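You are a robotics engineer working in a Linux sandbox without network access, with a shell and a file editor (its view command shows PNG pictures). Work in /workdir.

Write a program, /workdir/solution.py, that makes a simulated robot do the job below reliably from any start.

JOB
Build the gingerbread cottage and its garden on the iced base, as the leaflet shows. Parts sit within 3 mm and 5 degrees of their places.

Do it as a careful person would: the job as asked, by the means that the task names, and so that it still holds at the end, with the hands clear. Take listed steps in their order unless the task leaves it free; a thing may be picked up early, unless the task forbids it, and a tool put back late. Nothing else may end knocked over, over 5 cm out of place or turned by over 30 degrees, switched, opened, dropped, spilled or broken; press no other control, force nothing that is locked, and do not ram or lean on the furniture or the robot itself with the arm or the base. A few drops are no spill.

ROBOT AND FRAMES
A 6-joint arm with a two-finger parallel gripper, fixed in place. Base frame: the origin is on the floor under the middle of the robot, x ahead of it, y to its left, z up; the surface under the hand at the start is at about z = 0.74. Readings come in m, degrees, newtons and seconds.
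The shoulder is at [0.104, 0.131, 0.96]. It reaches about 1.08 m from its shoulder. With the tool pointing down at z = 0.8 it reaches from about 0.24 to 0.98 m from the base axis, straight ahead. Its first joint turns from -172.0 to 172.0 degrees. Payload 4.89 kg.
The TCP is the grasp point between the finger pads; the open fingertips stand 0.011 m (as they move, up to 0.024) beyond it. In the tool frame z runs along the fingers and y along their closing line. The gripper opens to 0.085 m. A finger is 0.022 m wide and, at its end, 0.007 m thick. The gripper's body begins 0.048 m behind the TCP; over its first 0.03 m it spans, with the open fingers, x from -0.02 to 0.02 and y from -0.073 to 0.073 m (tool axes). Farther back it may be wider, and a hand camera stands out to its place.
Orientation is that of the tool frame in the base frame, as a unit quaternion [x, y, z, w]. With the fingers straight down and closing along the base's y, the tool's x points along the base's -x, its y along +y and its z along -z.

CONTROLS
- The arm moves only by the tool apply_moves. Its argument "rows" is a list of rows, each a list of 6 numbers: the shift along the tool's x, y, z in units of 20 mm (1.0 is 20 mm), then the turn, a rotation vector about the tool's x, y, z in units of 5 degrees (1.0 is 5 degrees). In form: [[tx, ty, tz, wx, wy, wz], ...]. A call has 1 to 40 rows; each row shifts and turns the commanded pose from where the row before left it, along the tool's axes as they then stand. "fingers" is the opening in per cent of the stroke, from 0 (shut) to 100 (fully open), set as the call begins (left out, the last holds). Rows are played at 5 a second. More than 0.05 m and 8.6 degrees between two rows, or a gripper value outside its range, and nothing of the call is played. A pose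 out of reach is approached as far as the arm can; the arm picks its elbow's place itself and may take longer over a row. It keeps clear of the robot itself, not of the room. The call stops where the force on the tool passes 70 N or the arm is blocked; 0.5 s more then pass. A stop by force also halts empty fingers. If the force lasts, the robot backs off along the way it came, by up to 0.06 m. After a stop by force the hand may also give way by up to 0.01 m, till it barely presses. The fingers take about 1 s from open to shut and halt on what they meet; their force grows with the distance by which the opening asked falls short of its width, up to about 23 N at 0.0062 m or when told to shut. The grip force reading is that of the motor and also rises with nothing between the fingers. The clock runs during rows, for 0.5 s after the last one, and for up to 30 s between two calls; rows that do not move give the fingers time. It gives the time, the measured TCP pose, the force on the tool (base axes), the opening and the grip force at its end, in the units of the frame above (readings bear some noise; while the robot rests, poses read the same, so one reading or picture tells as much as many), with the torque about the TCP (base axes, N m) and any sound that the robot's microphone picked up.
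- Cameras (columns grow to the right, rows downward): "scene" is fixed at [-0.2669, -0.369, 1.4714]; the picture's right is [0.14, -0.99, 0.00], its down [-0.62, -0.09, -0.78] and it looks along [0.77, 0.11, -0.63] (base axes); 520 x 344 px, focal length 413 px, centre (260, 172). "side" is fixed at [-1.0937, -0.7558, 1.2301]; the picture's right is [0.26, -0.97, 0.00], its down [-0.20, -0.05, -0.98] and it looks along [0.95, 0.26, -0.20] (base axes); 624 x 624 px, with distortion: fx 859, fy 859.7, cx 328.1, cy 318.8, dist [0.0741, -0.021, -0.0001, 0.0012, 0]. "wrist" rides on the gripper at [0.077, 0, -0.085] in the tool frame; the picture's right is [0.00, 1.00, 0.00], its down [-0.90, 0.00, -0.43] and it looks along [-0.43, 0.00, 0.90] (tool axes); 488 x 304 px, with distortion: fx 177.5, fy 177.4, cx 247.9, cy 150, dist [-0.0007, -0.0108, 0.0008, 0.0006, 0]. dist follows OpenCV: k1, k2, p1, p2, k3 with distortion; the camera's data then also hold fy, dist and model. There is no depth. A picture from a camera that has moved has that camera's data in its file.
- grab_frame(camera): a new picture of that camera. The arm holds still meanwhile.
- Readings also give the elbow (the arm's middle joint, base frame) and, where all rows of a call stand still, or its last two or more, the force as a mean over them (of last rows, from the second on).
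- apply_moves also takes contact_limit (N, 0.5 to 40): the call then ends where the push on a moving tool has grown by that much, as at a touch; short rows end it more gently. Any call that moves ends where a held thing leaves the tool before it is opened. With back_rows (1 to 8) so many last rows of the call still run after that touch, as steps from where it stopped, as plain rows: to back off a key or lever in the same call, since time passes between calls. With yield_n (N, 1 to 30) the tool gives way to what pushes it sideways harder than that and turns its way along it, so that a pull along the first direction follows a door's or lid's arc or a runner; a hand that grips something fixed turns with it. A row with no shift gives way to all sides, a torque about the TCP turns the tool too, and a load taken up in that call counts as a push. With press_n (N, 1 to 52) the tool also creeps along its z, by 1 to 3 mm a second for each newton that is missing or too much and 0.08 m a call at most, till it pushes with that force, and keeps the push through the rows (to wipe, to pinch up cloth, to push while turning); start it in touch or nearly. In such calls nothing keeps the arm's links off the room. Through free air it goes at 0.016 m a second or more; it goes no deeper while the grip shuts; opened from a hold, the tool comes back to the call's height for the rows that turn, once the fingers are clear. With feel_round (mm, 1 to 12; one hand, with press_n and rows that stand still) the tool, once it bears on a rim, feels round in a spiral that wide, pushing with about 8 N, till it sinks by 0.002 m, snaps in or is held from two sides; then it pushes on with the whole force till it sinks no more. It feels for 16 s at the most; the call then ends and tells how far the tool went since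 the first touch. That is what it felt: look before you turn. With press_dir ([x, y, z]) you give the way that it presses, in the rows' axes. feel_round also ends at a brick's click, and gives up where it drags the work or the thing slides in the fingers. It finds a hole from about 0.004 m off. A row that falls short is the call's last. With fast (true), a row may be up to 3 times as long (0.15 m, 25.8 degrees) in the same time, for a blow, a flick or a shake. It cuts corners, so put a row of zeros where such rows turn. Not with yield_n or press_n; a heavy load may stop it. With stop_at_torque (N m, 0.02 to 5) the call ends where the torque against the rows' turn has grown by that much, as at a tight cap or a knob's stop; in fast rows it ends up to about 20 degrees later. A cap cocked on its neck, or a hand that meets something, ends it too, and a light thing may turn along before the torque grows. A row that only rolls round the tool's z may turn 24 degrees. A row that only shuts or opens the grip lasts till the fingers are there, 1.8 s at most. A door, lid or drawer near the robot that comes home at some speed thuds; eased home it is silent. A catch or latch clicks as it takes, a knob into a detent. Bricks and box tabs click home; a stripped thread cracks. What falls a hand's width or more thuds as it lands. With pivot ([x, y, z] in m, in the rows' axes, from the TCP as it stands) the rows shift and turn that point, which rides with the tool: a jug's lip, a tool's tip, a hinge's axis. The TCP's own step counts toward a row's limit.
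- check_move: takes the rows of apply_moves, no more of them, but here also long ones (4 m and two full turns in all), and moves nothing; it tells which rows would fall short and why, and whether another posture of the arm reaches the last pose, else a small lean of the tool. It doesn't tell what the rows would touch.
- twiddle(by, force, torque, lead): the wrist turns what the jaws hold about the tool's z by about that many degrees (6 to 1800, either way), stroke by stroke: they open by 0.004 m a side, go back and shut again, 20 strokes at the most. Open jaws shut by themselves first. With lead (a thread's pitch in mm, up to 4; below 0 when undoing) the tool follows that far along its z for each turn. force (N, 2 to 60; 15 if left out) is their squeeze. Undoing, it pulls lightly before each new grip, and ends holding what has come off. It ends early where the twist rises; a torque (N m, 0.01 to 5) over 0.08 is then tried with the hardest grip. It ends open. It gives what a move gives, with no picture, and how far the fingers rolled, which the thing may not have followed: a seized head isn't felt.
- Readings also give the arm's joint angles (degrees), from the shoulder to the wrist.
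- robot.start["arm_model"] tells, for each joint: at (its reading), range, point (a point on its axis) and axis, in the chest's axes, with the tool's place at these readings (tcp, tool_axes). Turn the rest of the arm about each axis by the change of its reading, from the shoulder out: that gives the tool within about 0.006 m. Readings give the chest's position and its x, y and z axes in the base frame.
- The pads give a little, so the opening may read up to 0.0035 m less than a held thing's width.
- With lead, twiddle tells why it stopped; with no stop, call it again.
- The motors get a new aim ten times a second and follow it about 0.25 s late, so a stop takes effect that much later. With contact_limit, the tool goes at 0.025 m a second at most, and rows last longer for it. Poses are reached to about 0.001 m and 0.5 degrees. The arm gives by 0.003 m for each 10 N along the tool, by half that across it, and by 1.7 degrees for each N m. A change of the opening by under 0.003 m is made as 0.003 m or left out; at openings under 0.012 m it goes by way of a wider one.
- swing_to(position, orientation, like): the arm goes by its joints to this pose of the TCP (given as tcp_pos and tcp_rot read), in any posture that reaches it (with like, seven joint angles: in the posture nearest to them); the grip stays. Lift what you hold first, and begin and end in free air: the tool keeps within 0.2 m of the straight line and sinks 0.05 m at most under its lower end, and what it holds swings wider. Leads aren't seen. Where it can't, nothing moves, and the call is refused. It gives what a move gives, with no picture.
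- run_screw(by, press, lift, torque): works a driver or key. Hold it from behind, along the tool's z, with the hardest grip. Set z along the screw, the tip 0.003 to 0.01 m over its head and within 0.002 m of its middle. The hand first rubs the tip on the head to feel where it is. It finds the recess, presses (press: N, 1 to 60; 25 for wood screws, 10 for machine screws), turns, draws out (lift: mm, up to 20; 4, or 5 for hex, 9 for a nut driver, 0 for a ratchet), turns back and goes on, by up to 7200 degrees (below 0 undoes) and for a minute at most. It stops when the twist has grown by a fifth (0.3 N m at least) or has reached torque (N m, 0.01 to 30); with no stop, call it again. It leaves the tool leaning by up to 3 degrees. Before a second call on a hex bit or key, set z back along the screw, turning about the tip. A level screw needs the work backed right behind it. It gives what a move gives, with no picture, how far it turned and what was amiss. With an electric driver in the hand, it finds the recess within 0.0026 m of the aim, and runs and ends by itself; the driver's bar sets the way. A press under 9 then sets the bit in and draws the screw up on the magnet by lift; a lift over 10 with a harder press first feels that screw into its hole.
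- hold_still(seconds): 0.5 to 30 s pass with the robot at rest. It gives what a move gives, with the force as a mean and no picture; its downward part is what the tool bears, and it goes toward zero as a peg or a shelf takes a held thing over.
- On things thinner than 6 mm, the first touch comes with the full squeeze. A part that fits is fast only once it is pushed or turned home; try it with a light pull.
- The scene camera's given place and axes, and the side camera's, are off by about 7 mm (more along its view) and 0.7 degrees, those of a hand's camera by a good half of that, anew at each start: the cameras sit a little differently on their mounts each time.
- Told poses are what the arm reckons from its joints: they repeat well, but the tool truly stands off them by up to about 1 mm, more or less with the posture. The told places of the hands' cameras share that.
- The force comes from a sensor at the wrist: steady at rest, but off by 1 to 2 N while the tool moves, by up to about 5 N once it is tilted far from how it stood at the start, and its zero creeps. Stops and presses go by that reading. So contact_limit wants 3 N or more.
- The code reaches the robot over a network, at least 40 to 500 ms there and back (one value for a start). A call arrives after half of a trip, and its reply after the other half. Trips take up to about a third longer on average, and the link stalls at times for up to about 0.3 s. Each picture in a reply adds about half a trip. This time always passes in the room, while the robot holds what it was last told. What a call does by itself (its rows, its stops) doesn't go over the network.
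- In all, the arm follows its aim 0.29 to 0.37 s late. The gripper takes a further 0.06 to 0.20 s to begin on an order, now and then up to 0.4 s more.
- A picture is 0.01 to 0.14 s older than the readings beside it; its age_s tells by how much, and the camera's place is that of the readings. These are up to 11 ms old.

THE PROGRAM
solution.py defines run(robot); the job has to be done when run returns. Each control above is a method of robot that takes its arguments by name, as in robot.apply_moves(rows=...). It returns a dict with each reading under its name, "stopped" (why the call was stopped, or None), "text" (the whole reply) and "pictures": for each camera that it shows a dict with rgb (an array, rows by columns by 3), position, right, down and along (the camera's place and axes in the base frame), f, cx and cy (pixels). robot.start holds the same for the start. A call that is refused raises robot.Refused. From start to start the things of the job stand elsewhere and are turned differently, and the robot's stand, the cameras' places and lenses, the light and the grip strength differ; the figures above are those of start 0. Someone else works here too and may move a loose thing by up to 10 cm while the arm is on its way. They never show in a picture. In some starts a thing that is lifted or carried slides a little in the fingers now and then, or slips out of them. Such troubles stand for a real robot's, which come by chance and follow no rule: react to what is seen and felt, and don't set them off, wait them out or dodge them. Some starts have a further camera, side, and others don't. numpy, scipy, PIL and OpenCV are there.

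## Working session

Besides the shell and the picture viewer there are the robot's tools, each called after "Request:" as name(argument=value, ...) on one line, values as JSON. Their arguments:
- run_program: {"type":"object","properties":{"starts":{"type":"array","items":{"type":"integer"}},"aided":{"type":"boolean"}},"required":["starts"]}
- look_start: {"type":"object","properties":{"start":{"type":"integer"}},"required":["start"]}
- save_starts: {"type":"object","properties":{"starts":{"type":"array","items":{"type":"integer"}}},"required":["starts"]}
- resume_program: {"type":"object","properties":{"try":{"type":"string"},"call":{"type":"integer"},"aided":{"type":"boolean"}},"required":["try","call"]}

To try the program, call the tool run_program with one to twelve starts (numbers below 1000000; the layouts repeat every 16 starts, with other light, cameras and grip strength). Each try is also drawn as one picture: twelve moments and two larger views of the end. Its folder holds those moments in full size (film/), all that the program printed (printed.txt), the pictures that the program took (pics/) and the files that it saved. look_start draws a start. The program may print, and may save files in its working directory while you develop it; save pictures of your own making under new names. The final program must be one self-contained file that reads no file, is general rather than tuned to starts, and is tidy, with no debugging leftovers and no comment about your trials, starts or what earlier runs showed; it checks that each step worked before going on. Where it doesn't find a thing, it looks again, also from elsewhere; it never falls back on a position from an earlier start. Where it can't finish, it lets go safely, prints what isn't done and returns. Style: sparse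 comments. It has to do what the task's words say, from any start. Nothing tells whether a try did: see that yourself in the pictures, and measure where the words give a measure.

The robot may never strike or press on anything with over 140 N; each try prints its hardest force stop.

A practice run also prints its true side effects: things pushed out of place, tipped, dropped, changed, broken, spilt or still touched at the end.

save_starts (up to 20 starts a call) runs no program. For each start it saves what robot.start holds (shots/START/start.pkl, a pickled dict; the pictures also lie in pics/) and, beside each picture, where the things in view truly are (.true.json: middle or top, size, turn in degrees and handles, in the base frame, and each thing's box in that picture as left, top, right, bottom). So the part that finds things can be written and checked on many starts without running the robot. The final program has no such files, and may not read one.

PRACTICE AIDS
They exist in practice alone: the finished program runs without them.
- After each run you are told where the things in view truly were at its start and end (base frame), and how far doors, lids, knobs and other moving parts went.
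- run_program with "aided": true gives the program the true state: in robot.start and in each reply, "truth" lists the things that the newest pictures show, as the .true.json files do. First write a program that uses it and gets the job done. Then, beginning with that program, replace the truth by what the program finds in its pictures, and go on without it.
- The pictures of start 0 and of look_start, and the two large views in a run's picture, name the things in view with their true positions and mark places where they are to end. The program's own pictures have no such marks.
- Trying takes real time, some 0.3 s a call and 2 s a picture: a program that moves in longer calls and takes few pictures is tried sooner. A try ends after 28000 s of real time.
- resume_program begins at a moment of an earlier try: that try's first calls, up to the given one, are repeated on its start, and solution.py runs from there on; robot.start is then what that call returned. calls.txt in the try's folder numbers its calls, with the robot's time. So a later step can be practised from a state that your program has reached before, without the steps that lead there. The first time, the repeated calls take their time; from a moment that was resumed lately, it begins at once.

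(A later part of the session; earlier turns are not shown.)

```bash
cd /workdir; cat runs/007_start7/printed.txt | sed 's/  */ /g' | awk 'NR<=26 || (NR>49 && NR<=62) || NR>73' | cut -c1-150
```

```text
arrive err [0.5 0.4 0.2] [ 0.26 0.02 -0.23] abs [0.5 0.4 0.2] [ 0.26 0.02 -0.23] [-47.2 12.2 114.4 126.6 90.3 -2.4]
t0 0.3 err [0.3 0.6 0.1] [ 0.26 0.02 -0.33] abs [0.6 0.6 0.1] [ 0.26 0.02 -0.33] [-47.2 12.1 114.4 126.6 90.3 -2.4]
t0 0.6 err [-0. 0.3 0. ] [ 0.26 0.02 -0.33] abs [0.6 0.3 0. ] [ 0.26 0.02 -0.33] [-47.2 12.1 114.5 126.6 90.3 -2.5]
t0 0.9 err [-0.3 0.4 0.1] [ 0.26 0.02 -0.33] abs [0.6 0.4 0.1] [ 0.26 0.02 -0.33] [-47.2 12.1 114.5 126.6 90.3 -2.5]
t0 1.2 err [-0.6 0.4 0. ] [ 0.26 0.02 -0.33] abs [0.6 0.4 0. ] [ 0.26 0.02 -0.33] [-47.2 12.1 114.5 126.6 90.3 -2.5]
t0 1.5 err [ 0.3 -0.1 -0.1] [ 0.26 0.02 -0.33] abs [ 1.8 -0.1 -0.1] [ 0.26 0.02 -0.33] [-47.2 11.9 114.7 126.6 90.3 -2.5]
t0 1.8 err [-0. 0.1 -0.1] [ 0.26 0.02 -0.33] abs [ 1.8 0.1 -0.1] [ 0.26 0.02 -0.33] [-47.2 11.9 114.7 126.6 90.3 -2.5]
t0 2.1 err [-0.4 0. -0.1] [ 0.26 0.02 -0.33] abs [ 1.7 0. -0.1] [ 0.26 0.02 -0.33] [-47.2 11.9 114.7 126.6 90.3 -2.5]
t0 2.4 err [-0.6 0.1 -0.1] [ 0.26 0.02 -0.33] abs [ 1.8 0.1 -0.1] [ 0.26 0.02 -0.33] [-47.2 11.9 114.7 126.6 90.3 -2.5]
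t0 2.7 err [ 0.3 0.5 -0.1] [ 0.26 0.02 -0.33] abs [ 3. 0.5 -0.1] [ 0.26 0.02 -0.33] [-47.2 11.8 114.9 126.7 90.3 -2.4]
t0 3.0 err [ 0. 0.5 -0.1] [ 0.26 0.02 -0.33] abs [ 3. 0.5 -0.1] [ 0.26 0.02 -0.33] [-47.2 11.8 114.9 126.7 90.3 -2.4]
t0 3.3 err [-0.3 0.5 -0.1] [ 0.26 0.02 -0.33] abs [ 3. 0.5 -0.1] [ 0.26 0.02 -0.33] [-47.2 11.8 114.9 126.7 90.3 -2.4]
t0 3.6 err [ 0. 0.2 -0.1] [ 0.26 0.02 -0.33] abs [ 3.6 0.2 -0.1] [ 0.26 0.02 -0.33] [-47.2 11.7 115. 126.7 90.3 -2.5]
t0 3.3 err [ 0.3 0.2 -0.1] [ 0.26 0.02 -0.33] abs [ 3.6 0.2 -0.1] [ 0.26 0.02 -0.33] [-47.2 11.7 115. 126.7 90.3 -2.5]
t0 3.0 err [ 0.6 0.2 -0.1] [ 0.26 0.02 -0.33] abs [ 3.6 0.2 -0.1] [ 0.26 0.02 -0.33] [-47.2 11.7 115. 126.7 90.3 -2.5]
t0 2.7 err [ 0.2 0.5 -0.2] [ 0.26 0.02 -0.33] abs [ 2.9 0.5 -0.2] [ 0.26 0.02 -0.33] [-47.2 11.8 114.8 126.6 90.3 -2.4]
t0 2.4 err [ 0.4 0.4 -0.2] [ 0.26 0.02 -0.33] abs [ 2.8 0.4 -0.2] [ 0.26 0.02 -0.33] [-47.2 11.8 114.8 126.6 90.3 -2.4]
t0 2.1 err [ 0.7 0.4 -0.2] [ 0.26 0.02 -0.33] abs [ 2.8 0.4 -0.2] [ 0.26 0.02 -0.33] [-47.2 11.8 114.8 126.6 90.3 -2.4]
t0 1.8 err [ 0.1 0.5 -0.1] [ 0.26 0.02 -0.33] abs [ 1.9 0.5 -0.1] [ 0.26 0.02 -0.33] [-47.2 11.9 114.7 126.6 90.3 -2.5]
t0 1.5 err [ 0.4 0.5 -0.2] [ 0.26 0.02 -0.33] abs [ 1.9 0.5 -0.2] [ 0.26 0.02 -0.33] [-47.2 11.9 114.7 126.6 90.3 -2.5]
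t0 1.2 err [ 0.7 0.5 -0.1] [ 0.26 0.02 -0.33] abs [ 1.9 0.5 -0.1] [ 0.26 0.02 -0.33] [-47.2 11.9 114.7 126.6 90.3 -2.5]
t0 0.9 err [0. 0.9 0.1] [ 0.26 0.02 -0.33] abs [0.9 0.9 0.1] [ 0.26 0.02 -0.33] [-47.1 12.1 114.5 126.6 90.3 -2.4]
t0 0.6 err [0.4 0.8 0.1] [ 0.26 0.02 -0.33] abs [1. 0.8 0.1] [ 0.26 0.02 -0.33] [-47.2 12. 114.5 126.6 90.3 -2.4]
t0 0.3 err [0.7 0.8 0.1] [ 0.26 0.02 -0.33] abs [1. 0.8 0.1] [ 0.26 0.02 -0.33] [-47.2 12. 114.5 126.6 90.3 -2.4]
t0 0.0 err [0.2 0.5 0. ] [ 0.26 0.02 -0.33] abs [0.2 0.5 0. ] [ 0.26 0.02 -0.33] [-47.2 12.1 114.4 126.5 90.3 -2.4]
t1 0.3 err [0.2 0.2 0. ] [ 0.26 0.02 -0.33] abs [0.2 0.5 0. ] [ 0.26 0.02 -0.33] [-47.2 12.1 114.4 126.5 90.3 -2.4]
t2 0.3 err [0. 0.8 0.3] [ 0.26 0.02 -0.33] abs [0. 0.8 0.6] [ 0.26 0.02 -0.33] [-47.1 12.3 114.4 126.7 90.3 -2.4]
t2 0.6 err [0. 0.8 0. ] [ 0.26 0.02 -0.33] abs [0. 0.8 0.6] [ 0.26 0.02 -0.33] [-47.1 12.3 114.4 126.7 90.3 -2.4]
t2 0.9 err [ 0. 0.8 -0.3] [ 0.26 0.02 -0.33] abs [0. 0.8 0.6] [ 0.26 0.02 -0.33] [-47.1 12.3 114.4 126.7 90.3 -2.4]
t2 1.2 err [ 0. 0.8 -0.6] [ 0.26 0.02 -0.33] abs [0. 0.8 0.6] [ 0.26 0.02 -0.33] [-47.1 12.3 114.4 126.7 90.3 -2.4]
t2 1.5 err [-0.2 0.9 0.4] [ 0.26 0.02 -0.33] abs [-0.2 0.9 1.9] [ 0.26 0.02 -0.33] [-47.1 12.4 114.5 126.8 90.3 -2.4]
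t2 1.8 err [-0.2 0.9 0. ] [ 0.26 0.02 -0.33] abs [-0.2 0.9 1.8] [ 0.26 0.02 -0.33] [-47.1 12.3 114.5 126.8 90.3 -2.4]
t2 2.1 err [-0.2 0.9 -0.3] [ 0.26 0.02 -0.33] abs [-0.2 0.9 1.8] [ 0.26 0.02 -0.33] [-47.1 12.4 114.5 126.8 90.3 -2.4]
t2 2.4 err [0. 1. 0.5] [ 0.26 0.02 -0.33] abs [0. 1. 2.9] [ 0.26 0.02 -0.33] [-47.1 12.4 114.5 127. 90.3 -2.4]
t2 2.7 err [0. 1. 0.1] [ 0.26 0.02 -0.33] abs [0. 1. 2.8] [ 0.26 0.02 -0.33] [-47.1 12.4 114.5 127. 90.3 -2.4]
t2 3.0 err [ 0. 1. -0.2] [ 0.26 0.02 -0.33] abs [0. 1. 2.8] [ 0.26 0.02 -0.33] [-47.1 12.4 114.5 127. 90.3 -2.4]
t2 3.3 err [-0.3 1. 0.4] [ 0.26 0.02 -0.33] abs [-0.3 1. 3.7] [ 0.26 0.02 -0.33] [-47.1 12.5 114.6 127.1 90.3 -2.4]
t2 3.6 err [-0.3 1. 0. ] [ 0.26 0.02 -0.33] abs [-0.3 1. 3.6] [ 0.26 0.02 -0.33] [-47.1 12.5 114.6 127.1 90.3 -2.4]
t2 3.3 err [-0.3 1. 0.3] [ 0.26 0.02 -0.33] abs [-0.3 1. 3.6] [ 0.26 0.02 -0.33] [-47.1 12.5 114.6 127.1 90.3 -2.4]
r0 0.15 err [-0.1 0.7 -0.2] [ 0.11 0.02 -0.33] abs [-0.1 0.7 -0.2] [ 0.26 0.02 -0.33] [-47.1 12.2 114.3 126.5 90.3 -2.4]
r0 0.30 err [-0.1 0.7 -0.2] [-0.04 0.02 -0.33] abs [-0.1 0.7 -0.2] [ 0.26 0.02 -0.33] [-47.1 12.2 114.3 126.5 90.3 -2.4]
r0 0.45 err [-0.1 0.7 -0.2] [-0.19 0.02 -0.33] abs [-0.1 0.7 -0.2] [ 0.26 0.02 -0.33] [-47.1 12.2 114.3 126.5 90.3 -2.4]
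r0 0.60 err [-0.1 0.7 -0.2] [-0.34 0.02 -0.33] abs [-0.1 0.7 -0.2] [ 0.26 0.02 -0.33] [-47.1 12.2 114.3 126.5 90.3 -2.4]
r0 0.75 err [-0.1 0.8 -0.2] [-0.07 -0.16 -0.33] abs [-0.1 0.8 -0.2] [ 0.68 -0.16 -0.33] [-46.9 12.2 114.4 126.8 90.7 -2.2]
r0 0.90 err [-0.1 0.7 -0.2] [-0.22 -0.16 -0.33] abs [-0.1 0.7 -0.2] [ 0.68 -0.16 -0.33] [-46.9 12.2 114.4 126.8 90.7 -2.2]
r0 1.05 err [-0.1 0.7 -0.2] [-0.37 -0.16 -0.33] abs [-0.1 0.7 -0.2] [ 0.68 -0.16 -0.33] [-46.9 12.2 114.4 126.8 90.7 -2.2]
r0 1.20 err [ 0.6 0.3 -0.1] [ 0.23 0.15 -0.33] abs [ 0.6 0.3 -0.1] [ 1.43 0.15 -0.33] [-46.7 12.3 114.2 126.4 91.4 -1.9]
r0 1.05 err [ 0.5 0.2 -0.1] [ 0.38 0.15 -0.33] abs [ 0.5 0.2 -0.1] [ 1.43 0.15 -0.33] [-46.7 12.3 114.2 126.4 91.4 -1.9]
r0 0.90 err [ 0.6 -0. -0.2] [-0.22 -0.16 -0.33] abs [ 0.6 -0. -0.2] [ 0.68 -0.16 -0.33] [-47. 12.1 114.5 126.8 90.7 -2.3]
r0 0.75 err [ 0.6 0.1 -0.1] [-0.07 -0.16 -0.33] abs [ 0.6 0.1 -0.1] [ 0.68 -0.16 -0.33] [-47. 12.1 114.5 126.8 90.7 -2.3]
r0 0.60 err [ 0.6 0.1 -0.2] [ 0.08 -0.16 -0.33] abs [ 0.6 0.1 -0.2] [ 0.68 -0.16 -0.33] [-47. 12.1 114.5 126.8 90.7 -2.3]
r0 0.45 err [ 0.6 0.1 -0.1] [ 0.23 -0.16 -0.33] abs [ 0.6 0.1 -0.1] [ 0.68 -0.16 -0.33] [-47. 12.1 114.5 126.8 90.7 -2.3]
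r0 0.30 err [ 0.6 -0. -0.1] [-0.04 0.02 -0.33] abs [ 0.6 -0. -0.1] [ 0.26 0.02 -0.33] [-47.2 12.1 114.4 126.5 90.3 -2.5]
r0 0.15 err [ 0.6 -0. -0.2] [ 0.11 0.02 -0.33] abs [ 0.6 -0. -0.2] [ 0.26 0.02 -0.33] [-47.2 12.1 114.4 126.5 90.3 -2.5]
r0 0.00 err [ 0.6 -0. -0.2] [ 0.26 0.02 -0.33] abs [ 0.6 -0. -0.2] [ 0.26 0.02 -0.33] [-47.2 12.1 114.4 126.5 90.3 -2.5]
r2 0.15 err [ 0.6 -0. -0.1] [ 0.36 -0.03 0.03] abs [ 0.6 -0. -0.1] [ 0.36 -0.03 0.18] [-47.2 12.1 114.4 126.5 90.3 -2. ]
r2 0.30 err [ 0.6 -0. -0.1] [ 0.36 -0.03 -0.12] abs [ 0.6 -0. -0.1] [ 0.36 -0.03 0.18] [-47.2 12.1 114.4 126.5 90.3 -2. ]
r2 0.45 err [ 0.6 -0. -0.2] [ 0.36 -0.03 -0.27] abs [ 0.6 -0. -0.2] [ 0.36 -0.03 0.18] [-47.2 12.1 114.4 126.5 90.3 -2. ]
r2 0.60 err [ 0.6 -0. -0.2] [ 0.36 -0.03 -0.42] abs [ 0.6 -0. -0.2] [ 0.36 -0.03 0.18] [-47.2 12.1 114.4 126.5 90.3 -2. ]
r2 0.75 err [ 0.6 -0. -0.1] [ 0.26 0.02 -0.1 ] abs [ 0.6 -0. -0.1] [0.26 0.02 0.65] [-47.2 12.1 114.4 126.5 90.3 -1.5]
r2 0.90 err [ 0.6 -0. -0.1] [ 0.26 0.02 -0.25] abs [ 0.6 -0. -0.1] [0.26 0.02 0.65] [-47.2 12.1 114.4 126.5 90.3 -1.5]
r2 1.05 err [ 0.6 -0. -0.2] [ 0.26 0.02 -0.4 ] abs [ 0.6 -0. -0.2] [0.26 0.02 0.65] [-47.2 12.1 114.4 126.5 90.3 -1.5]
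r2 1.20 err [ 0.6 -0. -0.1] [ 0.36 -0.03 -0.04] abs [ 0.6 -0. -0.1] [ 0.36 -0.03 1.16] [-47.2 12.1 114.4 126.5 90.3 -1. ]
r2 1.05 err [ 0.6 -0. -0.1] [ 0.36 -0.03 0.11] abs [ 0.6 -0. -0.1] [ 0.36 -0.03 1.16] [-47.2 12.1 114.4 126.5 90.3 -1. ]
r2 0.90 err [ 0.6 -0. -0.2] [ 0.36 -0.03 -0.21] abs [ 0.6 -0. -0.2] [ 0.36 -0.03 0.69] [-47.2 12.1 114.4 126.5 90.3 -1.5]
r2 0.75 err [ 0.6 -0. -0.2] [ 0.36 -0.03 -0.06] abs [ 0.6 -0. -0.2] [ 0.36 -0.03 0.69] [-47.2 12.1 114.4 126.5 90.3 -1.5]
r2 0.60 err [ 0.6 -0. -0.2] [ 0.36 -0.03 0.09] abs [ 0.6 -0. -0.2] [ 0.36 -0.03 0.69] [-47.2 12.1 114.4 126.5 90.3 -1.5]
r2 0.45 err [ 0.6 -0.1 -0.1] [ 0.26 0.02 -0.27] abs [ 0.6 -0.1 -0.1] [0.26 0.02 0.18] [-47.2 12.1 114.4 126.5 90.3 -2. ]
r2 0.30 err [ 0.6 -0.1 -0.1] [ 0.26 0.02 -0.12] abs [ 0.6 -0.1 -0.1] [0.26 0.02 0.18] [-47.2 12.1 114.4 126.5 90.3 -2. ]
r2 0.15 err [ 0.6 -0.1 -0.1] [0.26 0.02 0.03] abs [ 0.6 -0.1 -0.1] [0.26 0.02 0.18] [-47.2 12.1 114.4 126.5 90.3 -2. ]
r2 0.00 err [ 0.6 -0.1 -0.2] [0.26 0.02 0.18] abs [ 0.6 -0.1 -0.2] [0.26 0.02 0.18] [-47.2 12.1 114.4 126.5 90.3 -2. ]
up err [ 0.1 -0.1 -0.1] [-0.11 0.04 -0.23] abs [ 0.1 -0.1 -30.1] [-0.11 0.04 -0.23] [-47.4 9.6 112.3 121.9 89.9 -2.6]
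down1 err [ 0.1 -0.1 0.2] [-0.04 -0.11 -0.08] abs [ 0.1 -0.1 0.2] [-0.04 -0.11 -0.08] [-47.4 12.1 114.5 126.7 90. -2.5]
up err [-0.1 -0.2 0.1] [-0.04 -0.11 -0.08] abs [ -0.1 -0.2 -29.9] [-0.04 -0.11 -0.08] [-47.4 9.6 112.3 122. 90. -2.5]
down1 err [0.1 0.3 0.1] [-0.04 -0.11 -0.08] abs [0.1 0.3 0.1] [-0.04 -0.11 -0.08] [-47.3 12.1 114.5 126.7 90. -2.4]
up err [ 0. 0.3 -0.3] [-0.04 -0.11 -0.08] abs [ 0. 0.3 -30.3] [-0.04 -0.11 -0.08] [-47.3 9.6 112.3 121.9 90. -2.5]
down1 err [0.5 0.2 0. ] [-0.04 -0.11 -0.08] abs [0.5 0.2 0. ] [-0.04 -0.11 -0.08] [-47.4 12. 114.5 126.6 90. -2.5]
up err [0.1 0.1 0.2] [-0.04 -0.11 -0.08] abs [ 0.1 0.1 -29.8] [-0.04 -0.11 -0.08] [-47.4 9.6 112.3 122. 90. -2.5]
down2 err [0.3 0. 0.3] [-0.04 -0.11 -0.08] abs [0.3 0. 0.3] [-0.04 -0.11 -0.08] [-47.4 12.1 114.6 126.7 90. -2.5]
up err [0.4 0.1 0.3] [-0.04 -0.11 -0.08] abs [ 0.4 0.1 -29.7] [-0.04 -0.11 -0.08] [-47.4 9.6 112.4 122. 90. -2.5]
down2 err [0.4 0.1 0.4] [-0.04 -0.11 -0.08] abs [0.4 0.1 0.4] [-0.04 -0.11 -0.08] [-47.4 12.1 114.6 126.7 90. -2.5]
up err [ 0.2 -0.1 0.1] [-0.04 -0.11 -0.08] abs [ 0.2 -0.1 -29.9] [-0.04 -0.11 -0.08] [-47.4 9.6 112.3 122. 90. -2.5]
down2 err [0.3 0. 0. ] [-0.04 -0.11 -0.08] abs [0.3 0. 0. ] [-0.04 -0.11 -0.08] [-47.4 12.1 114.5 126.6 90. -2.5]
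up err [0. 0. 0.] [-0.04 -0.11 -0.08] abs [ 0. 0. -30.] [-0.04 -0.11 -0.08] [-47.4 9.6 112.3 122. 90. -2.5]
down3 err [0.1 0.4 0.5] [-0.04 -0.11 -0.08] abs [0.1 0.4 0.5] [-0.04 -0.11 -0.08] [-47.3 12.1 114.5 126.7 90. -2.5]
up err [0.1 0.3 0.1] [-0.04 -0.11 -0.08] abs [ 0.1 0.3 -29.9] [-0.04 -0.11 -0.08] [-47.3 9.6 112.3 122. 90. -2.5]
down3 err [0. 0.3 0.2] [-0.04 -0.11 -0.08] abs [0. 0.3 0.2] [-0.04 -0.11 -0.08] [-47.4 12.1 114.5 126.7 90. -2.5]
up err [0.1 0.2 0. ] [-0.04 -0.11 -0.08] abs [ 0.1 0.2 -30. ] [-0.04 -0.11 -0.08] [-47.4 9.6 112.3 122. 90. -2.5]
down3 err [0. 0.1 0.4] [-0.04 -0.11 -0.08] abs [0. 0.1 0.4] [-0.04 -0.11 -0.08] [-47.4 12.1 114.5 126.7 90. -2.5]
up err [0. 0.3 0. ] [-0.04 -0.11 -0.08] abs [ 0. 0.3 -30. ] [-0.04 -0.11 -0.08] [-47.4 9.6 112.3 122. 90. -2.5]
down5 err [0.1 0.2 0.5] [-0.04 -0.11 -0.08] abs [0.1 0.2 0.5] [-0.04 -0.11 -0.08] [-47.4 12.1 114.5 126.7 90. -2.5]
up err [ 0.4 0.3 -0.1] [-0.04 -0.11 -0.08] abs [ 0.4 0.3 -30.1] [-0.04 -0.11 -0.08] [-47.4 9.6 112.3 122. 90. -2.5]
down5 err [0.1 0.1 0.7] [-0.04 -0.11 -0.08] abs [0.1 0.1 0.7] [-0.04 -0.11 -0.08] [-47.4 12.1 114.6 126.7 90. -2.5]
up err [-0.1 0.2 0.2] [-0.04 -0.11 -0.08] abs [ -0.1 0.2 -29.8] [-0.04 -0.11 -0.08] [-47.4 9.6 112.3 122. 90. -2.5]
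down5 err [0.1 0.1 0.2] [-0.04 -0.11 -0.08] abs [0.1 0.1 0.2] [-0.04 -0.11 -0.08] [-47.4 12.1 114.5 126.7 90. -2.5]
up err [0.4 0.2 0.4] [-0.04 -0.11 -0.08] abs [ 0.4 0.2 -29.6] [-0.04 -0.11 -0.08] [-47.4 9.6 112.3 122. 90. -2.5]
down10 err [0.4 0.2 0.4] [-0.04 -0.11 -0.08] abs [0.4 0.2 0.4] [-0.04 -0.11 -0.08] [-47.4 12.1 114.5 126.7 90. -2.5]
up err [-0.1 0.1 -0.3] [-0.04 -0.11 -0.08] abs [ -0.1 0.1 -30.3] [-0.04 -0.11 -0.08] [-47.4 9.6 112.3 121.9 90. -2.5]
down10 err [-0.1 0.1 0.2] [-0.04 -0.11 -0.08] abs [-0.1 0.1 0.2] [-0.04 -0.11 -0.08] [-47.4 12.1 114.5 126.7 90. -2.5]
up err [0. 0.1 0.3] [-0.04 -0.11 -0.08] abs [ 0. 0.1 -29.7] [-0.04 -0.11 -0.08] [-47.4 9.6 112.3 122. 90. -2.5]
down10 err [-0.2 -0.2 0.2] [-0.04 -0.11 -0.08] abs [-0.2 -0.2 0.2] [-0.04 -0.11 -0.08] [-47.4 12.1 114.5 126.7 90. -2.5]
up err [-0.2 0.2 -0.1] [-0.04 -0.11 -0.08] abs [ -0.2 0.2 -30.1] [-0.04 -0.11 -0.08] [-47.4 9.6 112.3 122. 90. -2.5]
down30 err [-0.1 0.1 0. ] [-0. 0. -0.08] abs [-0.1 0.1 0. ] [-0. 0. -0.08] [-47.4 12.1 114.5 126.6 90. -2.5]
up err [ 0. 0. -0.1] [-0.04 -0.11 -0.08] abs [ 0. 0. -30.1] [-0.04 -0.11 -0.08] [-47.4 9.6 112.3 121.9 90. -2.5]
down30 err [-0.4 -0.1 0.2] [-0. 0. -0.08] abs [-0.4 -0.1 0.2] [-0. 0. -0.08] [-47.4 12.1 114.5 126.6 90. -2.5]
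up err [-0.1 -0. -0.3] [-0.04 -0.11 -0.08] abs [ -0.1 -0. -30.3] [-0.04 -0.11 -0.08] [-47.4 9.6 112.3 122. 90. -2.5]
down30 err [ 0.2 0.1 -0.1] [-0. 0. -0.08] abs [ 0.2 0.1 -0.1] [-0. 0. -0.08] [-47.4 12.1 114.5 126.6 90. -2.5]
```

```bash
cd /workdir && cat build.sh && cat src/10_geometry.py
```

```text
#!/bin/bash
cd /workdir
cat src/[0-9]*.py > core.py
if [ "$1" = final ]; then cp core.py solution.py; else cat core.py src/dbg.py $1 > solution.py; fi
python3 -c "import solution"
"""Builds the gingerbread cottage and its garden. Lengths are in mm, angles in degrees.

The board frame has its origin on the board under the middle of the iced base, x toward the
garden, y toward the back of the cottage and z up.
"""
import itertools

import cv2
import numpy as np
from scipy.optimize import least_squares
from scipy.spatial.transform import Rotation

UP = np.array([0.0, 0.0, 1.0])


class Trouble(Exception):
    """A step did not work."""


# ---------------------------------------------------------------- poses

def frame(shift=(0, 0, 0), turn=(0, 0, 0)):
    pose = np.eye(4)
    pose[:3, :3] = cv2.Rodrigues(np.radians(np.asarray(turn, float)))[0]
    pose[:3, 3] = shift
    return pose


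def yawed(shift, yaw):
    return frame(shift, (0, 0, yaw))


def from_axes(origin, x, z):
    z = unit(z)
    y = unit(np.cross(z, x))
    pose = frame(origin)
    pose[:3, :3] = np.column_stack([np.cross(y, z), y, z])
    return pose


def inv(pose):
    back = np.eye(4)
    back[:3, :3] = pose[:3, :3].T
    back[:3, 3] = -pose[:3, :3].T @ pose[:3, 3]
    return back


def carry(pose, points):
    return np.asarray(points, float) @ pose[:3, :3].T + pose[:3, 3]


def turn_of(pose):
    return Rotation.from_matrix(pose[:3, :3]).as_rotvec(degrees=True)


def raised(pose, height):
    return frame(UP * height) @ pose


def unit(v):
    v = np.asarray(v, float)
    return v / np.maximum(np.linalg.norm(v, axis=-1, keepdims=True), 1e-9)


def gap(a, b):
    """Distance and angle between two poses."""
    return np.linalg.norm(a[:3, 3] - b[:3, 3]), np.linalg.norm(turn_of(inv(a) @ b))


def span(reach, step):
    count = int(round(reach / step))
    return np.arange(-count, count + 1) * step


# ---------------------------------------------------------------- shapes

def line(a, b, spacing=2.0, inset=1.0):
    """Rows of point and tangent along a straight edge."""
    a, b = np.asarray(a, float), np.asarray(b, float)
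    length = np.linalg.norm(b - a)
    if length < 3 * inset:
        return np.zeros((0, 6))
    at = np.linspace(inset, length - inset, max(2, int(length / spacing)))
    way = (b - a) / length
    return np.column_stack([a + at[:, None] * way, np.tile(way, (len(at), 1))])


def ring(centre, axis, radius, count):
    basis = from_axes(centre, np.roll(axis, 1) + (0.3, 0.5, 0.1), axis)[:3, :3]
    angle = np.linspace(0, 2 * np.pi, count, endpoint=False)
    out = np.column_stack([np.cos(angle), np.sin(angle), 0 * angle]) @ basis.T
    return np.column_stack([centre + radius * out, np.cross(basis[:, 2], out)])


class Prism:
    """An outline in x and z, drawn out along y."""
    GRAIN = 0.25

    def __init__(self, outline, half):
        self.outline, self.half = np.array(outline, float), half
        low, high = self.outline.min(0), self.outline.max(0)
        self.low, self.high = np.array([low[0], -half, low[1]]), np.array([high[0], half, high[1]])
        self.corner = low - 2
        filled = np.zeros(((high - low + 4) / self.GRAIN).astype(int)[::-1] + 1, np.uint8)
        cv2.fillPoly(filled, [np.round((self.outline - self.corner) / self.GRAIN).astype(np.int32)], 1)
        self.inside = cv2.erode(filled, np.ones((3, 3), np.uint8)) > 0
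        self.outside = cv2.distanceTransform(1 - filled, cv2.DIST_L2, 5) * self.GRAIN
        rims = []
        for before, here, after in zip(np.roll(self.outline, 1, 0), self.outline, np.roll(self.outline, -1, 0)):
            rims += [line((here[0], y, here[1]), (after[0], y, after[1])) for y in (-half, half)]
            if unit(here - before) @ unit(after - here) < 0.6:
                rims.append(line((here[0], -half, here[1]), (here[0], half, here[1]), min(2.0, half / 5)))
        self.rims = np.vstack(rims)

    def edges(self, eye):
        return self.rims[~self.hides(self.rims[:, :3], eye)]

    def cell(self, points):
        index = np.round((points[..., ::2] - self.corner) / self.GRAIN).astype(int)
        index = np.clip(index, 0, np.array(self.inside.shape[::-1]) - 1)
        return index[..., 1], index[..., 0]

    def hides(self, points, eye):
        ray = eye - points
        ray = np.where(abs(ray) < 1e-6, 1e-6, ray)
        ends = np.stack([(self.low + 0.02 - points) / ray, (self.high - 0.02 - points) / ray])
        enter, leave = np.maximum(ends.min(0).max(1), 0), np.minimum(ends.max(0).min(1), 1)
        at = enter[:, None] + (leave - enter)[:, None] * np.linspace(0, 1, 40)
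        samples = points[:, None] + at[..., None] * ray[:, None]
        return (leave > enter) & self.inside[self.cell(samples)].any(1)

    def distance(self, points):
        near = np.clip(points, self.low, self.high)
        return np.hypot(np.linalg.norm(points - near, axis=-1), self.outside[self.cell(near)])


def box(half_x, half_y, bottom, top):
    return Prism([(-half_x, bottom), (half_x, bottom), (half_x, top), (-half_x, top)], half_y)


def biscuit(right_half):
    return Prism(right_half + [(-x, z) for x, z in right_half[::-1] if x], 3.5)


class Round:
    """Balls (centre, radius) and rods (end, end, radius); their edges depend on the view."""

    def __init__(self, balls=(), rods=()):
        self.balls = [(np.array(c, float), r) for c, r in balls]
        self.rods = [(np.array(a, float), np.array(b, float), r) for a, b, r in rods]

    def edges(self, eye):
        rims = []
        for centre, radius in self.balls:
            sine = radius / np.linalg.norm(eye - centre)
            way = unit(eye - centre)
            rims.append(ring(centre + way * radius * sine, way, radius * np.sqrt(1 - sine ** 2), 48))
        for a, b, radius in self.rods:
            way = unit(b - a)
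            out = eye - a - way * ((eye - a) @ way)
            sine = min(radius / np.linalg.norm(out), 1)
            side = np.cross(way, unit(out)) * np.sqrt(1 - sine ** 2)
            for sign in (-1, 1):
                offset = radius * (unit(out) * sine + sign * side)
                rims.append(line(a + offset, b + offset))
            rims += [ring(end, way, radius, 20) for end in (a, b)]
        rims = np.vstack(rims)
        return rims[~self.hides(rims[:, :3], eye)]

    def distance(self, points):
        apart = [np.linalg.norm(points - centre, axis=-1) - radius for centre, radius in self.balls]
        for a, b, radius in self.rods:
            way, length = unit(b - a), np.linalg.norm(b - a)
            along = (points - a) @ way
            across = np.linalg.norm(points - a - along[..., None] * way, axis=-1)
            apart.append(np.maximum(across - radius, abs(along - length / 2) - length / 2))
        return np.min(apart, axis=0)

    def hides(self, points, eye):
        samples = points[:, None] + unit(eye - points)[:, None] * np.arange(0.5, 90, 1.5)[:, None]
        return (self.distance(samples) < -0.2).any(1)


class Group:
    """A shape with attachments that hide things and take up room, but show no edges."""

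    def __init__(self, main, *others):
        self.main, self.all = main, (main, *others)

    def edges(self, eye):
        rims = self.main.edges(eye)
        return rims[~self.hides(rims[:, :3], eye)]

    def hides(self, points, eye):
        return np.any([shape.hides(points, eye) for shape in self.all], axis=0)

    def distance(self, points):
        return np.min([shape.distance(points) for shape in self.all], axis=0)


class Icing:
    """The edges of the base's white top; the white lies to the left of each tangent."""
    bright_left = True

    def __init__(self):
        rims = [line((-105, -95, ICING), (105, -95, ICING), 5), line((125, -75, ICING), (125, 75, ICING), 5),
                line((105, 95, ICING), (-105, 95, ICING), 5), line((-125, 75, ICING), (-125, -75, ICING), 5)]
        for cut in CUTS:
            cut = np.column_stack([cut, np.full(len(cut), ICING)])
            rims += [line(a, b, 3, 2) for a, b in zip(cut, np.roll(cut, -1, 0))]
        self.rims = np.vstack(rims + [ring(np.array([*HOLE, ICING]), -UP, 3.4, 12)])

    def edges(self, eye):
        return self.rims


TABLE = 740.0
BOARD_THICKNESS = 10.0
ICING = 18.0
SLOT_FLOOR = 8.0
HOUSE = np.array([-30.0, 5.0])
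TREE = np.array([78.0, -35.0])
HOLE = np.array([82.0, 52.0])
CROSS_ARM = np.array([(-4.2, 4.2), (-4.2, 18.7), (4.2, 18.7)])
CUTS = [HOUSE + (x, 0) + np.array([(-4.2, -58.7), (-4.2, 58.7), (4.2, 58.7), (4.2, -58.7)]) for x in (-42, 42)]
CUTS.append(TREE + np.vstack([CROSS_ARM @ yawed((0, 0, 0), 90 * k)[:2, :2] for k in range(4)]))

BASE_TOP = Icing()
WALL = biscuit([(58, 0), (58, 66), (46, 66), (44.2, 62), (44.2, 36), (35.8, 36), (35.8, 62), (34, 66)])
GABLE = biscuit([(37.8, 0), (37.8, 28), (46.2, 28), (46.2, 0), (60, 0), (60, 52), (70.5, 62.5), (63.5, 69.5),
                 (56, 62), (0, 118)])
TREE_SIDE = [(18, 0), (18, 12), (32, 12), (20, 38), (27, 38), (14.5, 60), (20, 60)]
NOTCHED_TREE = biscuit(TREE_SIDE + [(11.5, 82), (5.5, 82), (4.2, 79), (4.2, 40)])
POINTED_TREE = biscuit([(4.2, 42), (4.2, 0)] + TREE_SIDE + [(0, 104)])
ROOF = Group(box(38, 62, 0, 6), Round(balls=[((0, 0, 17), 9)], rods=[((0, 0, 6), (0, 0, 17), 9)]))
STICK = Round(rods=[((0, -60, 0), (0, 60, 0), 6)])
LOLLIPOP = Round(balls=[((0, 0, 0), 15)], rods=[((0, 0, -14), (0, 0, -66), 2.6)])
```

```bash
cd /workdir && cat src/20_vision.py
```

```text
# ---------------------------------------------------------------- the hand

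def fingertip(opening):
    """How far the fingertips stand beyond the TCP."""
    return np.sqrt(57.5 ** 2 - (opening / 2 - 5.7) ** 2) - 33.0


def finger_hulls(opening):
    """Corner points of the fingers' convex pieces, in the tool frame."""
    tip, inner = fingertip(opening), opening / 2
    pieces = [[(11, inner, tip), (11, inner + 8, tip), (11, inner, tip - 38), (11, inner + 16, tip - 30)],
              [(14, inner + 1, tip - 38), (14, inner + 16, tip - 28), (14, inner + 33, tip - 48),
               (14, inner + 1, tip - 50)],
              [(20, inner + 3, tip - 48), (20, inner + 32, tip - 48), (20, 72, -70), (20, 7, -75)]]
    hulls = [np.array([(sx * x, side * y, z) for x, y, z in piece for sx in (-1, 1)])
             for piece in pieces for side in (-1, 1)]
    return hulls + [np.array(list(itertools.product((-20, 20), (-30, 30), (-48, -75))))]


# ---------------------------------------------------------------- pictures

class View:
    """A picture with its camera; mount corrects the camera's told pose."""

    def __init__(self, picture, mount=np.eye(4), tool=None, opening=None):
        axes = Rotation.from_matrix(np.column_stack([picture[k] for k in ('right', 'down', 'along')]))
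        self.told = frame(np.array(picture['position']) * 1000, axes.as_rotvec(degrees=True))
        self.pose, self.tool = self.told @ mount, tool
        self.focal = np.array([picture['f'], picture.get('fy', picture['f'])])
        self.centre = np.array([picture['cx'], picture['cy']]) - 0.5
        self.dist = np.array(picture.get('dist', np.zeros(5)), float)
        self.rgb = np.asarray(picture['rgb'], np.float32)
        soft = cv2.GaussianBlur(self.rgb, (0, 0), 0.5)
        level = cv2.GaussianBlur(self.rgb.mean(2), (0, 0), 2.5)[..., None] + 25
        self.slopes = [cv2.Scharr(soft, cv2.CV_32F, *way) / 32 for way in ((1, 0), (0, 1))]
        self.level = level
        self.free = np.zeros(self.rgb.shape[:2], np.uint8)
        self.free[3:-3, 3:-3] = 1
        if tool is not None:
            for hull in finger_hulls(opening):
                pixels = np.round(self.project(carry(tool, hull))).astype(np.int32)
                cv2.fillConvexPoly(self.free, cv2.convexHull(pixels), 0)
            self.free = cv2.erode(self.free, np.ones((5, 5), np.uint8))

    @property
    def eye(self):
        return self.pose[:3, 3]

    def project(self, points, pose=None):
        local = carry(inv(self.pose if pose is None else pose), points)
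        depth = np.maximum(local[..., 2], 1.0)
        x, y = local[..., 0] / depth, local[..., 1] / depth
        k1, k2, p1, p2, k3 = self.dist
        r2 = np.minimum(x * x + y * y, 3.6)
        radial = 1 + r2 * (k1 + r2 * (k2 + r2 * k3))
        bent = np.stack([x * radial + 2 * p1 * x * y + p2 * (r2 + 2 * x * x),
                         y * radial + p1 * (r2 + 2 * y * y) + 2 * p2 * x * y], -1)
        return np.clip(bent * self.focal + self.centre, -5000, 5000)

    def ray(self, pixel):
        matrix = np.array([[self.focal[0], 0, self.centre[0]], [0, self.focal[1], self.centre[1]], [0, 0, 1]])
        x, y = cv2.undistortPoints(np.array([[pixel]], float), matrix, self.dist)[0, 0]
        return unit(self.pose[:3, :3] @ (x, y, 1))

    def at_height(self, pixel, height):
        ray = self.ray(pixel)
        return self.eye + ray * (height - self.eye[2]) / min(ray[2], -0.05)

    @staticmethod
    def sample(image, pixels, how=cv2.INTER_LINEAR):
        grid = pixels.reshape(-1, pixels.shape[-2], 2).astype(np.float32)
        return cv2.remap(image, grid, None, how).reshape(pixels.shape[:-1] + image.shape[2:])

    def shows(self, pixels):
        return self.sample(self.free, pixels, cv2.INTER_NEAREST) > 0

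    def colours(self, points):
        """Colours at these points, and where they are in plain view."""
        pixels = self.project(points)
        return self.sample(self.rgb, pixels), self.shows(pixels)

    def contrast(self, pixels, normals, signed=False, how=cv2.INTER_LINEAR):
        """Colour change across an edge; signed, it counts only a rise of brightness."""
        change = sum(self.sample(self.slopes[k], pixels, how) * normals[..., k, None] for k in (0, 1))
        return np.maximum(change[..., 1], 0) if signed else np.sqrt((change ** 2).mean(-1))

    def visible_edges(self, shape, pose, others):
        rims = shape.edges(carry(inv(pose), self.eye))
        points = carry(pose, rims[:, :3])
        if not len(points):
            return rims
        keep = self.shows(self.project(points))
        for other, where in others:
            back = inv(where)
            keep &= ~other.hides(carry(back, points), carry(back, self.eye))
        return rims[keep]

    def outline(self, points, tangents):
        """Pixels of edge points and the normals there, to the left of the tangents."""
        pixels = self.project(points)
        way = unit(self.project(points + 0.1 * tangents) - pixels)
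        return pixels, way[..., ::-1] * (1, -1)

    def match(self, shape, pose, others, reach):
        """Model points, with the nearest clear edge in the picture for each."""
        rims = self.visible_edges(shape, pose, others)
        if not len(rims):
            return np.zeros((0, 3)), np.zeros((0, 2)), np.zeros((0, 2)), np.zeros(0)
        pixels, normals = self.outline(carry(pose, rims[:, :3]), rims[:, 3:] @ pose[:3, :3].T)
        offsets = span(reach + 0.25, 0.25)
        profile = self.contrast(pixels[:, None] + offsets[:, None] * normals[:, None], normals[:, None],
                                getattr(shape, 'bright_left', False), cv2.INTER_CUBIC)
        left, middle, right = profile[:, :-2], profile[:, 1:-1], profile[:, 2:]
        peaks = middle * (middle > left) * (middle >= right)
        best = (peaks * np.exp(-(offsets[1:-1] / reach) ** 2)).argmax(1)
        left, middle, right, peak = (a[np.arange(len(best)), best] for a in (left, middle, right, peaks))
        offset = offsets[1 + best] + 0.125 * (right - left) / np.maximum(2 * middle - left - right, 1e-3) * (peak > 0)
        strength = peak / self.sample(self.level[..., 0], pixels)
        return rims[:, :3], pixels + offset[:, None] * normals, normals, np.clip((strength - 0.015) / 0.06, 0, 1)


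def search(views, shape, poses, others=()):
    """The one of these poses whose edges lie best on the pictures' edges."""
    poses = np.array(poses)
    middle = poses[len(poses) // 2]
    score = np.zeros(len(poses))
    for view in views:
        rims = view.visible_edges(shape, middle, others)
        rims = rims[::max(1, len(rims) // 200)]
        for first in range(0, len(poses) if len(rims) else 0, 2000):
            turns = poses[first:first + 2000, :3, :3].transpose(0, 2, 1)
            points = rims[:, :3] @ turns + poses[first:first + 2000, None, :3, 3]
            pixels, normals = view.outline(points, rims[:, 3:] @ turns)
            strength = view.contrast(pixels, normals, getattr(shape, 'bright_left', False))
            strength = strength / (view.sample(view.level[..., 0], pixels) + 1) * view.shows(pixels)
            score[first:first + 2000] += (strength / (strength + 0.06)).sum(1)
    return poses[score.argmax()]


def around(pose, **spans):
    """Poses near this one; x, y, z shift along its axes and rx, ry, rz turn about them."""
    steps = [span(*spans[key]) if key in spans else [0.0] for key in ('x', 'y', 'z', 'rx', 'ry', 'rz')]
    steps = np.array(list(itertools.product(*steps)))
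    moves = np.tile(np.eye(4), (len(steps), 1, 1))
    moves[:, :3, 3] = steps[:, :3]
    moves[:, :3, :3] = Rotation.from_rotvec(steps[:, 3:], degrees=True).as_matrix()
    return pose @ moves


def refine(views, shape, pose, doubt, others=(), reaches=(3, 2, 1.5, 1.5)):
    """Fits the pose to the edges. Gives the pose and the share of edges that it explains."""
    doubt = np.array(doubt, float)
    free = doubt > 0
    values = np.zeros(free.sum())

    def moved(values):
        step = np.zeros(6)
        step[free] = values
        return pose @ frame(step[:3], step[3:])

    for reach in reaches:
        matches = [view.match(shape, moved(values), others, reach) for view in views]
        weight = np.concatenate([m[3] for m in matches])
        if weight.sum() < 8:
            return pose, 0.0

        def misses(values):
            now = moved(values)
            return np.concatenate([((view.project(carry(now, points)) - found) * normals).sum(1)
                                   for view, (points, found, normals, _) in zip(views, matches)])

        for _ in range(4):
            miss = misses(values)
            slope = np.column_stack([(misses(values + step) - miss) / 0.01 for step in 0.01 * np.eye(len(values))])
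            trust = weight / (1 + (miss / (0.25 * reach)) ** 2) ** 2
            normal = slope.T @ (slope * trust[:, None]) + np.diag(doubt[free] ** -2)
            values = values - np.linalg.solve(normal, slope.T @ (trust * miss) + values * doubt[free] ** -2)
    return moved(values), float(np.mean((weight > 0.2) & (abs(misses(values)) < 0.8)))


def spot_base(view, height, centre, reach, grain):
    """Matches the base's pattern in the picture as seen from above. Gives a score and the board's pose."""
    grid = np.stack(np.meshgrid(span(reach, grain), span(reach, grain)), -1) + centre
    colours, seen = view.colours(np.dstack([grid, np.full(grid.shape[:2], height + ICING)]))
    if seen.sum() < 100:
        return -1.0, None
    white = np.log(colours.min(2) + 20)
    white[~seen] = np.median(white[seen])
    pattern = np.full((341, 341), -0.5, np.float32)
    cv2.rectangle(pattern, (170 - 105, 170 - 75), (170 + 105, 170 + 75), 0.0, 40)
    cv2.rectangle(pattern, (170 - 105, 170 - 75), (170 + 105, 170 + 75), 0.0, -1)
    cv2.fillPoly(pattern, [np.round(cut + 170).astype(np.int32) for cut in CUTS], -1.2)
    pattern = cv2.GaussianBlur(pattern, (0, 0), grain / 2)
    used = np.zeros_like(pattern)
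    used[170 - 110:170 + 111, 170 - 140:170 + 141] = 1
    steps = span(180, grain)
    local = np.stack(np.meshgrid(steps, steps), -1)
    best = (-1.0, None)
    for yaw in range(0, 360, 3):
        pixels = local @ yawed((0, 0, 0), yaw)[:2, :2] + 170
        scores = cv2.matchTemplate(white, View.sample(pattern, pixels), cv2.TM_CCOEFF_NORMED,
                                   mask=View.sample(used, pixels, cv2.INTER_NEAREST))
        scores[~(abs(scores) <= 1)] = -1
        row, column = np.unravel_index(scores.argmax(), scores.shape)
        if scores[row, column] > best[0]:
            place = grid[row + len(steps) // 2, column + len(steps) // 2]
            best = (float(scores[row, column]), yawed((*place, height), yaw))
    return best


def is_red(rgb):
    red, green, blue = np.moveaxis(rgb + 4, -1, 0)
    return (red > 1.9 * green) & (blue > 0.72 * green) & (red > 60)


def blobs(view, test, height, radius):
    """Places at this height of round patches of a colour that are about this large."""
    mask = cv2.morphologyEx(test(view.rgb).astype(np.uint8), cv2.MORPH_CLOSE, np.ones((3, 3), np.uint8))
    found = []
    for contour in cv2.findContours(mask, cv2.RETR_EXTERNAL, cv2.CHAIN_APPROX_NONE)[0]:
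        pixel, sides, _ = cv2.minAreaRect(contour)
        point = view.at_height(pixel, height)
        across = 2 * radius * view.focal[0] / carry(inv(view.pose), point)[2]
        if 0.45 * across < min(sides) + 1 < 1.5 * across and max(sides) < 2.5 * across:
            found.append(point)
    return found


def calibrate(views, boards, start):
    """The camera's mount and the board's pose that explain all views; boards holds each view's own fit."""
    matches = [view.match(BASE_TOP, board, (), 2) for view, board in zip(views, boards)]

    def unpack(values):
        return frame(values[:3], values[3:6]), start @ yawed(values[6:9], values[9])

    def misses(values):
        mount, board = unpack(values)
        return np.concatenate([((view.project(carry(board, points), view.told @ mount) - found) * normals).sum(1)
                               * weight for view, (points, found, normals, weight) in zip(views, matches)])

    rough = least_squares(misses, np.zeros(10), loss='soft_l1', f_scale=0.5)
    fine = least_squares(misses, rough.x, loss='cauchy', f_scale=0.3)
    return (*unpack(fine.x), float(np.median(abs(fine.fun))))
```

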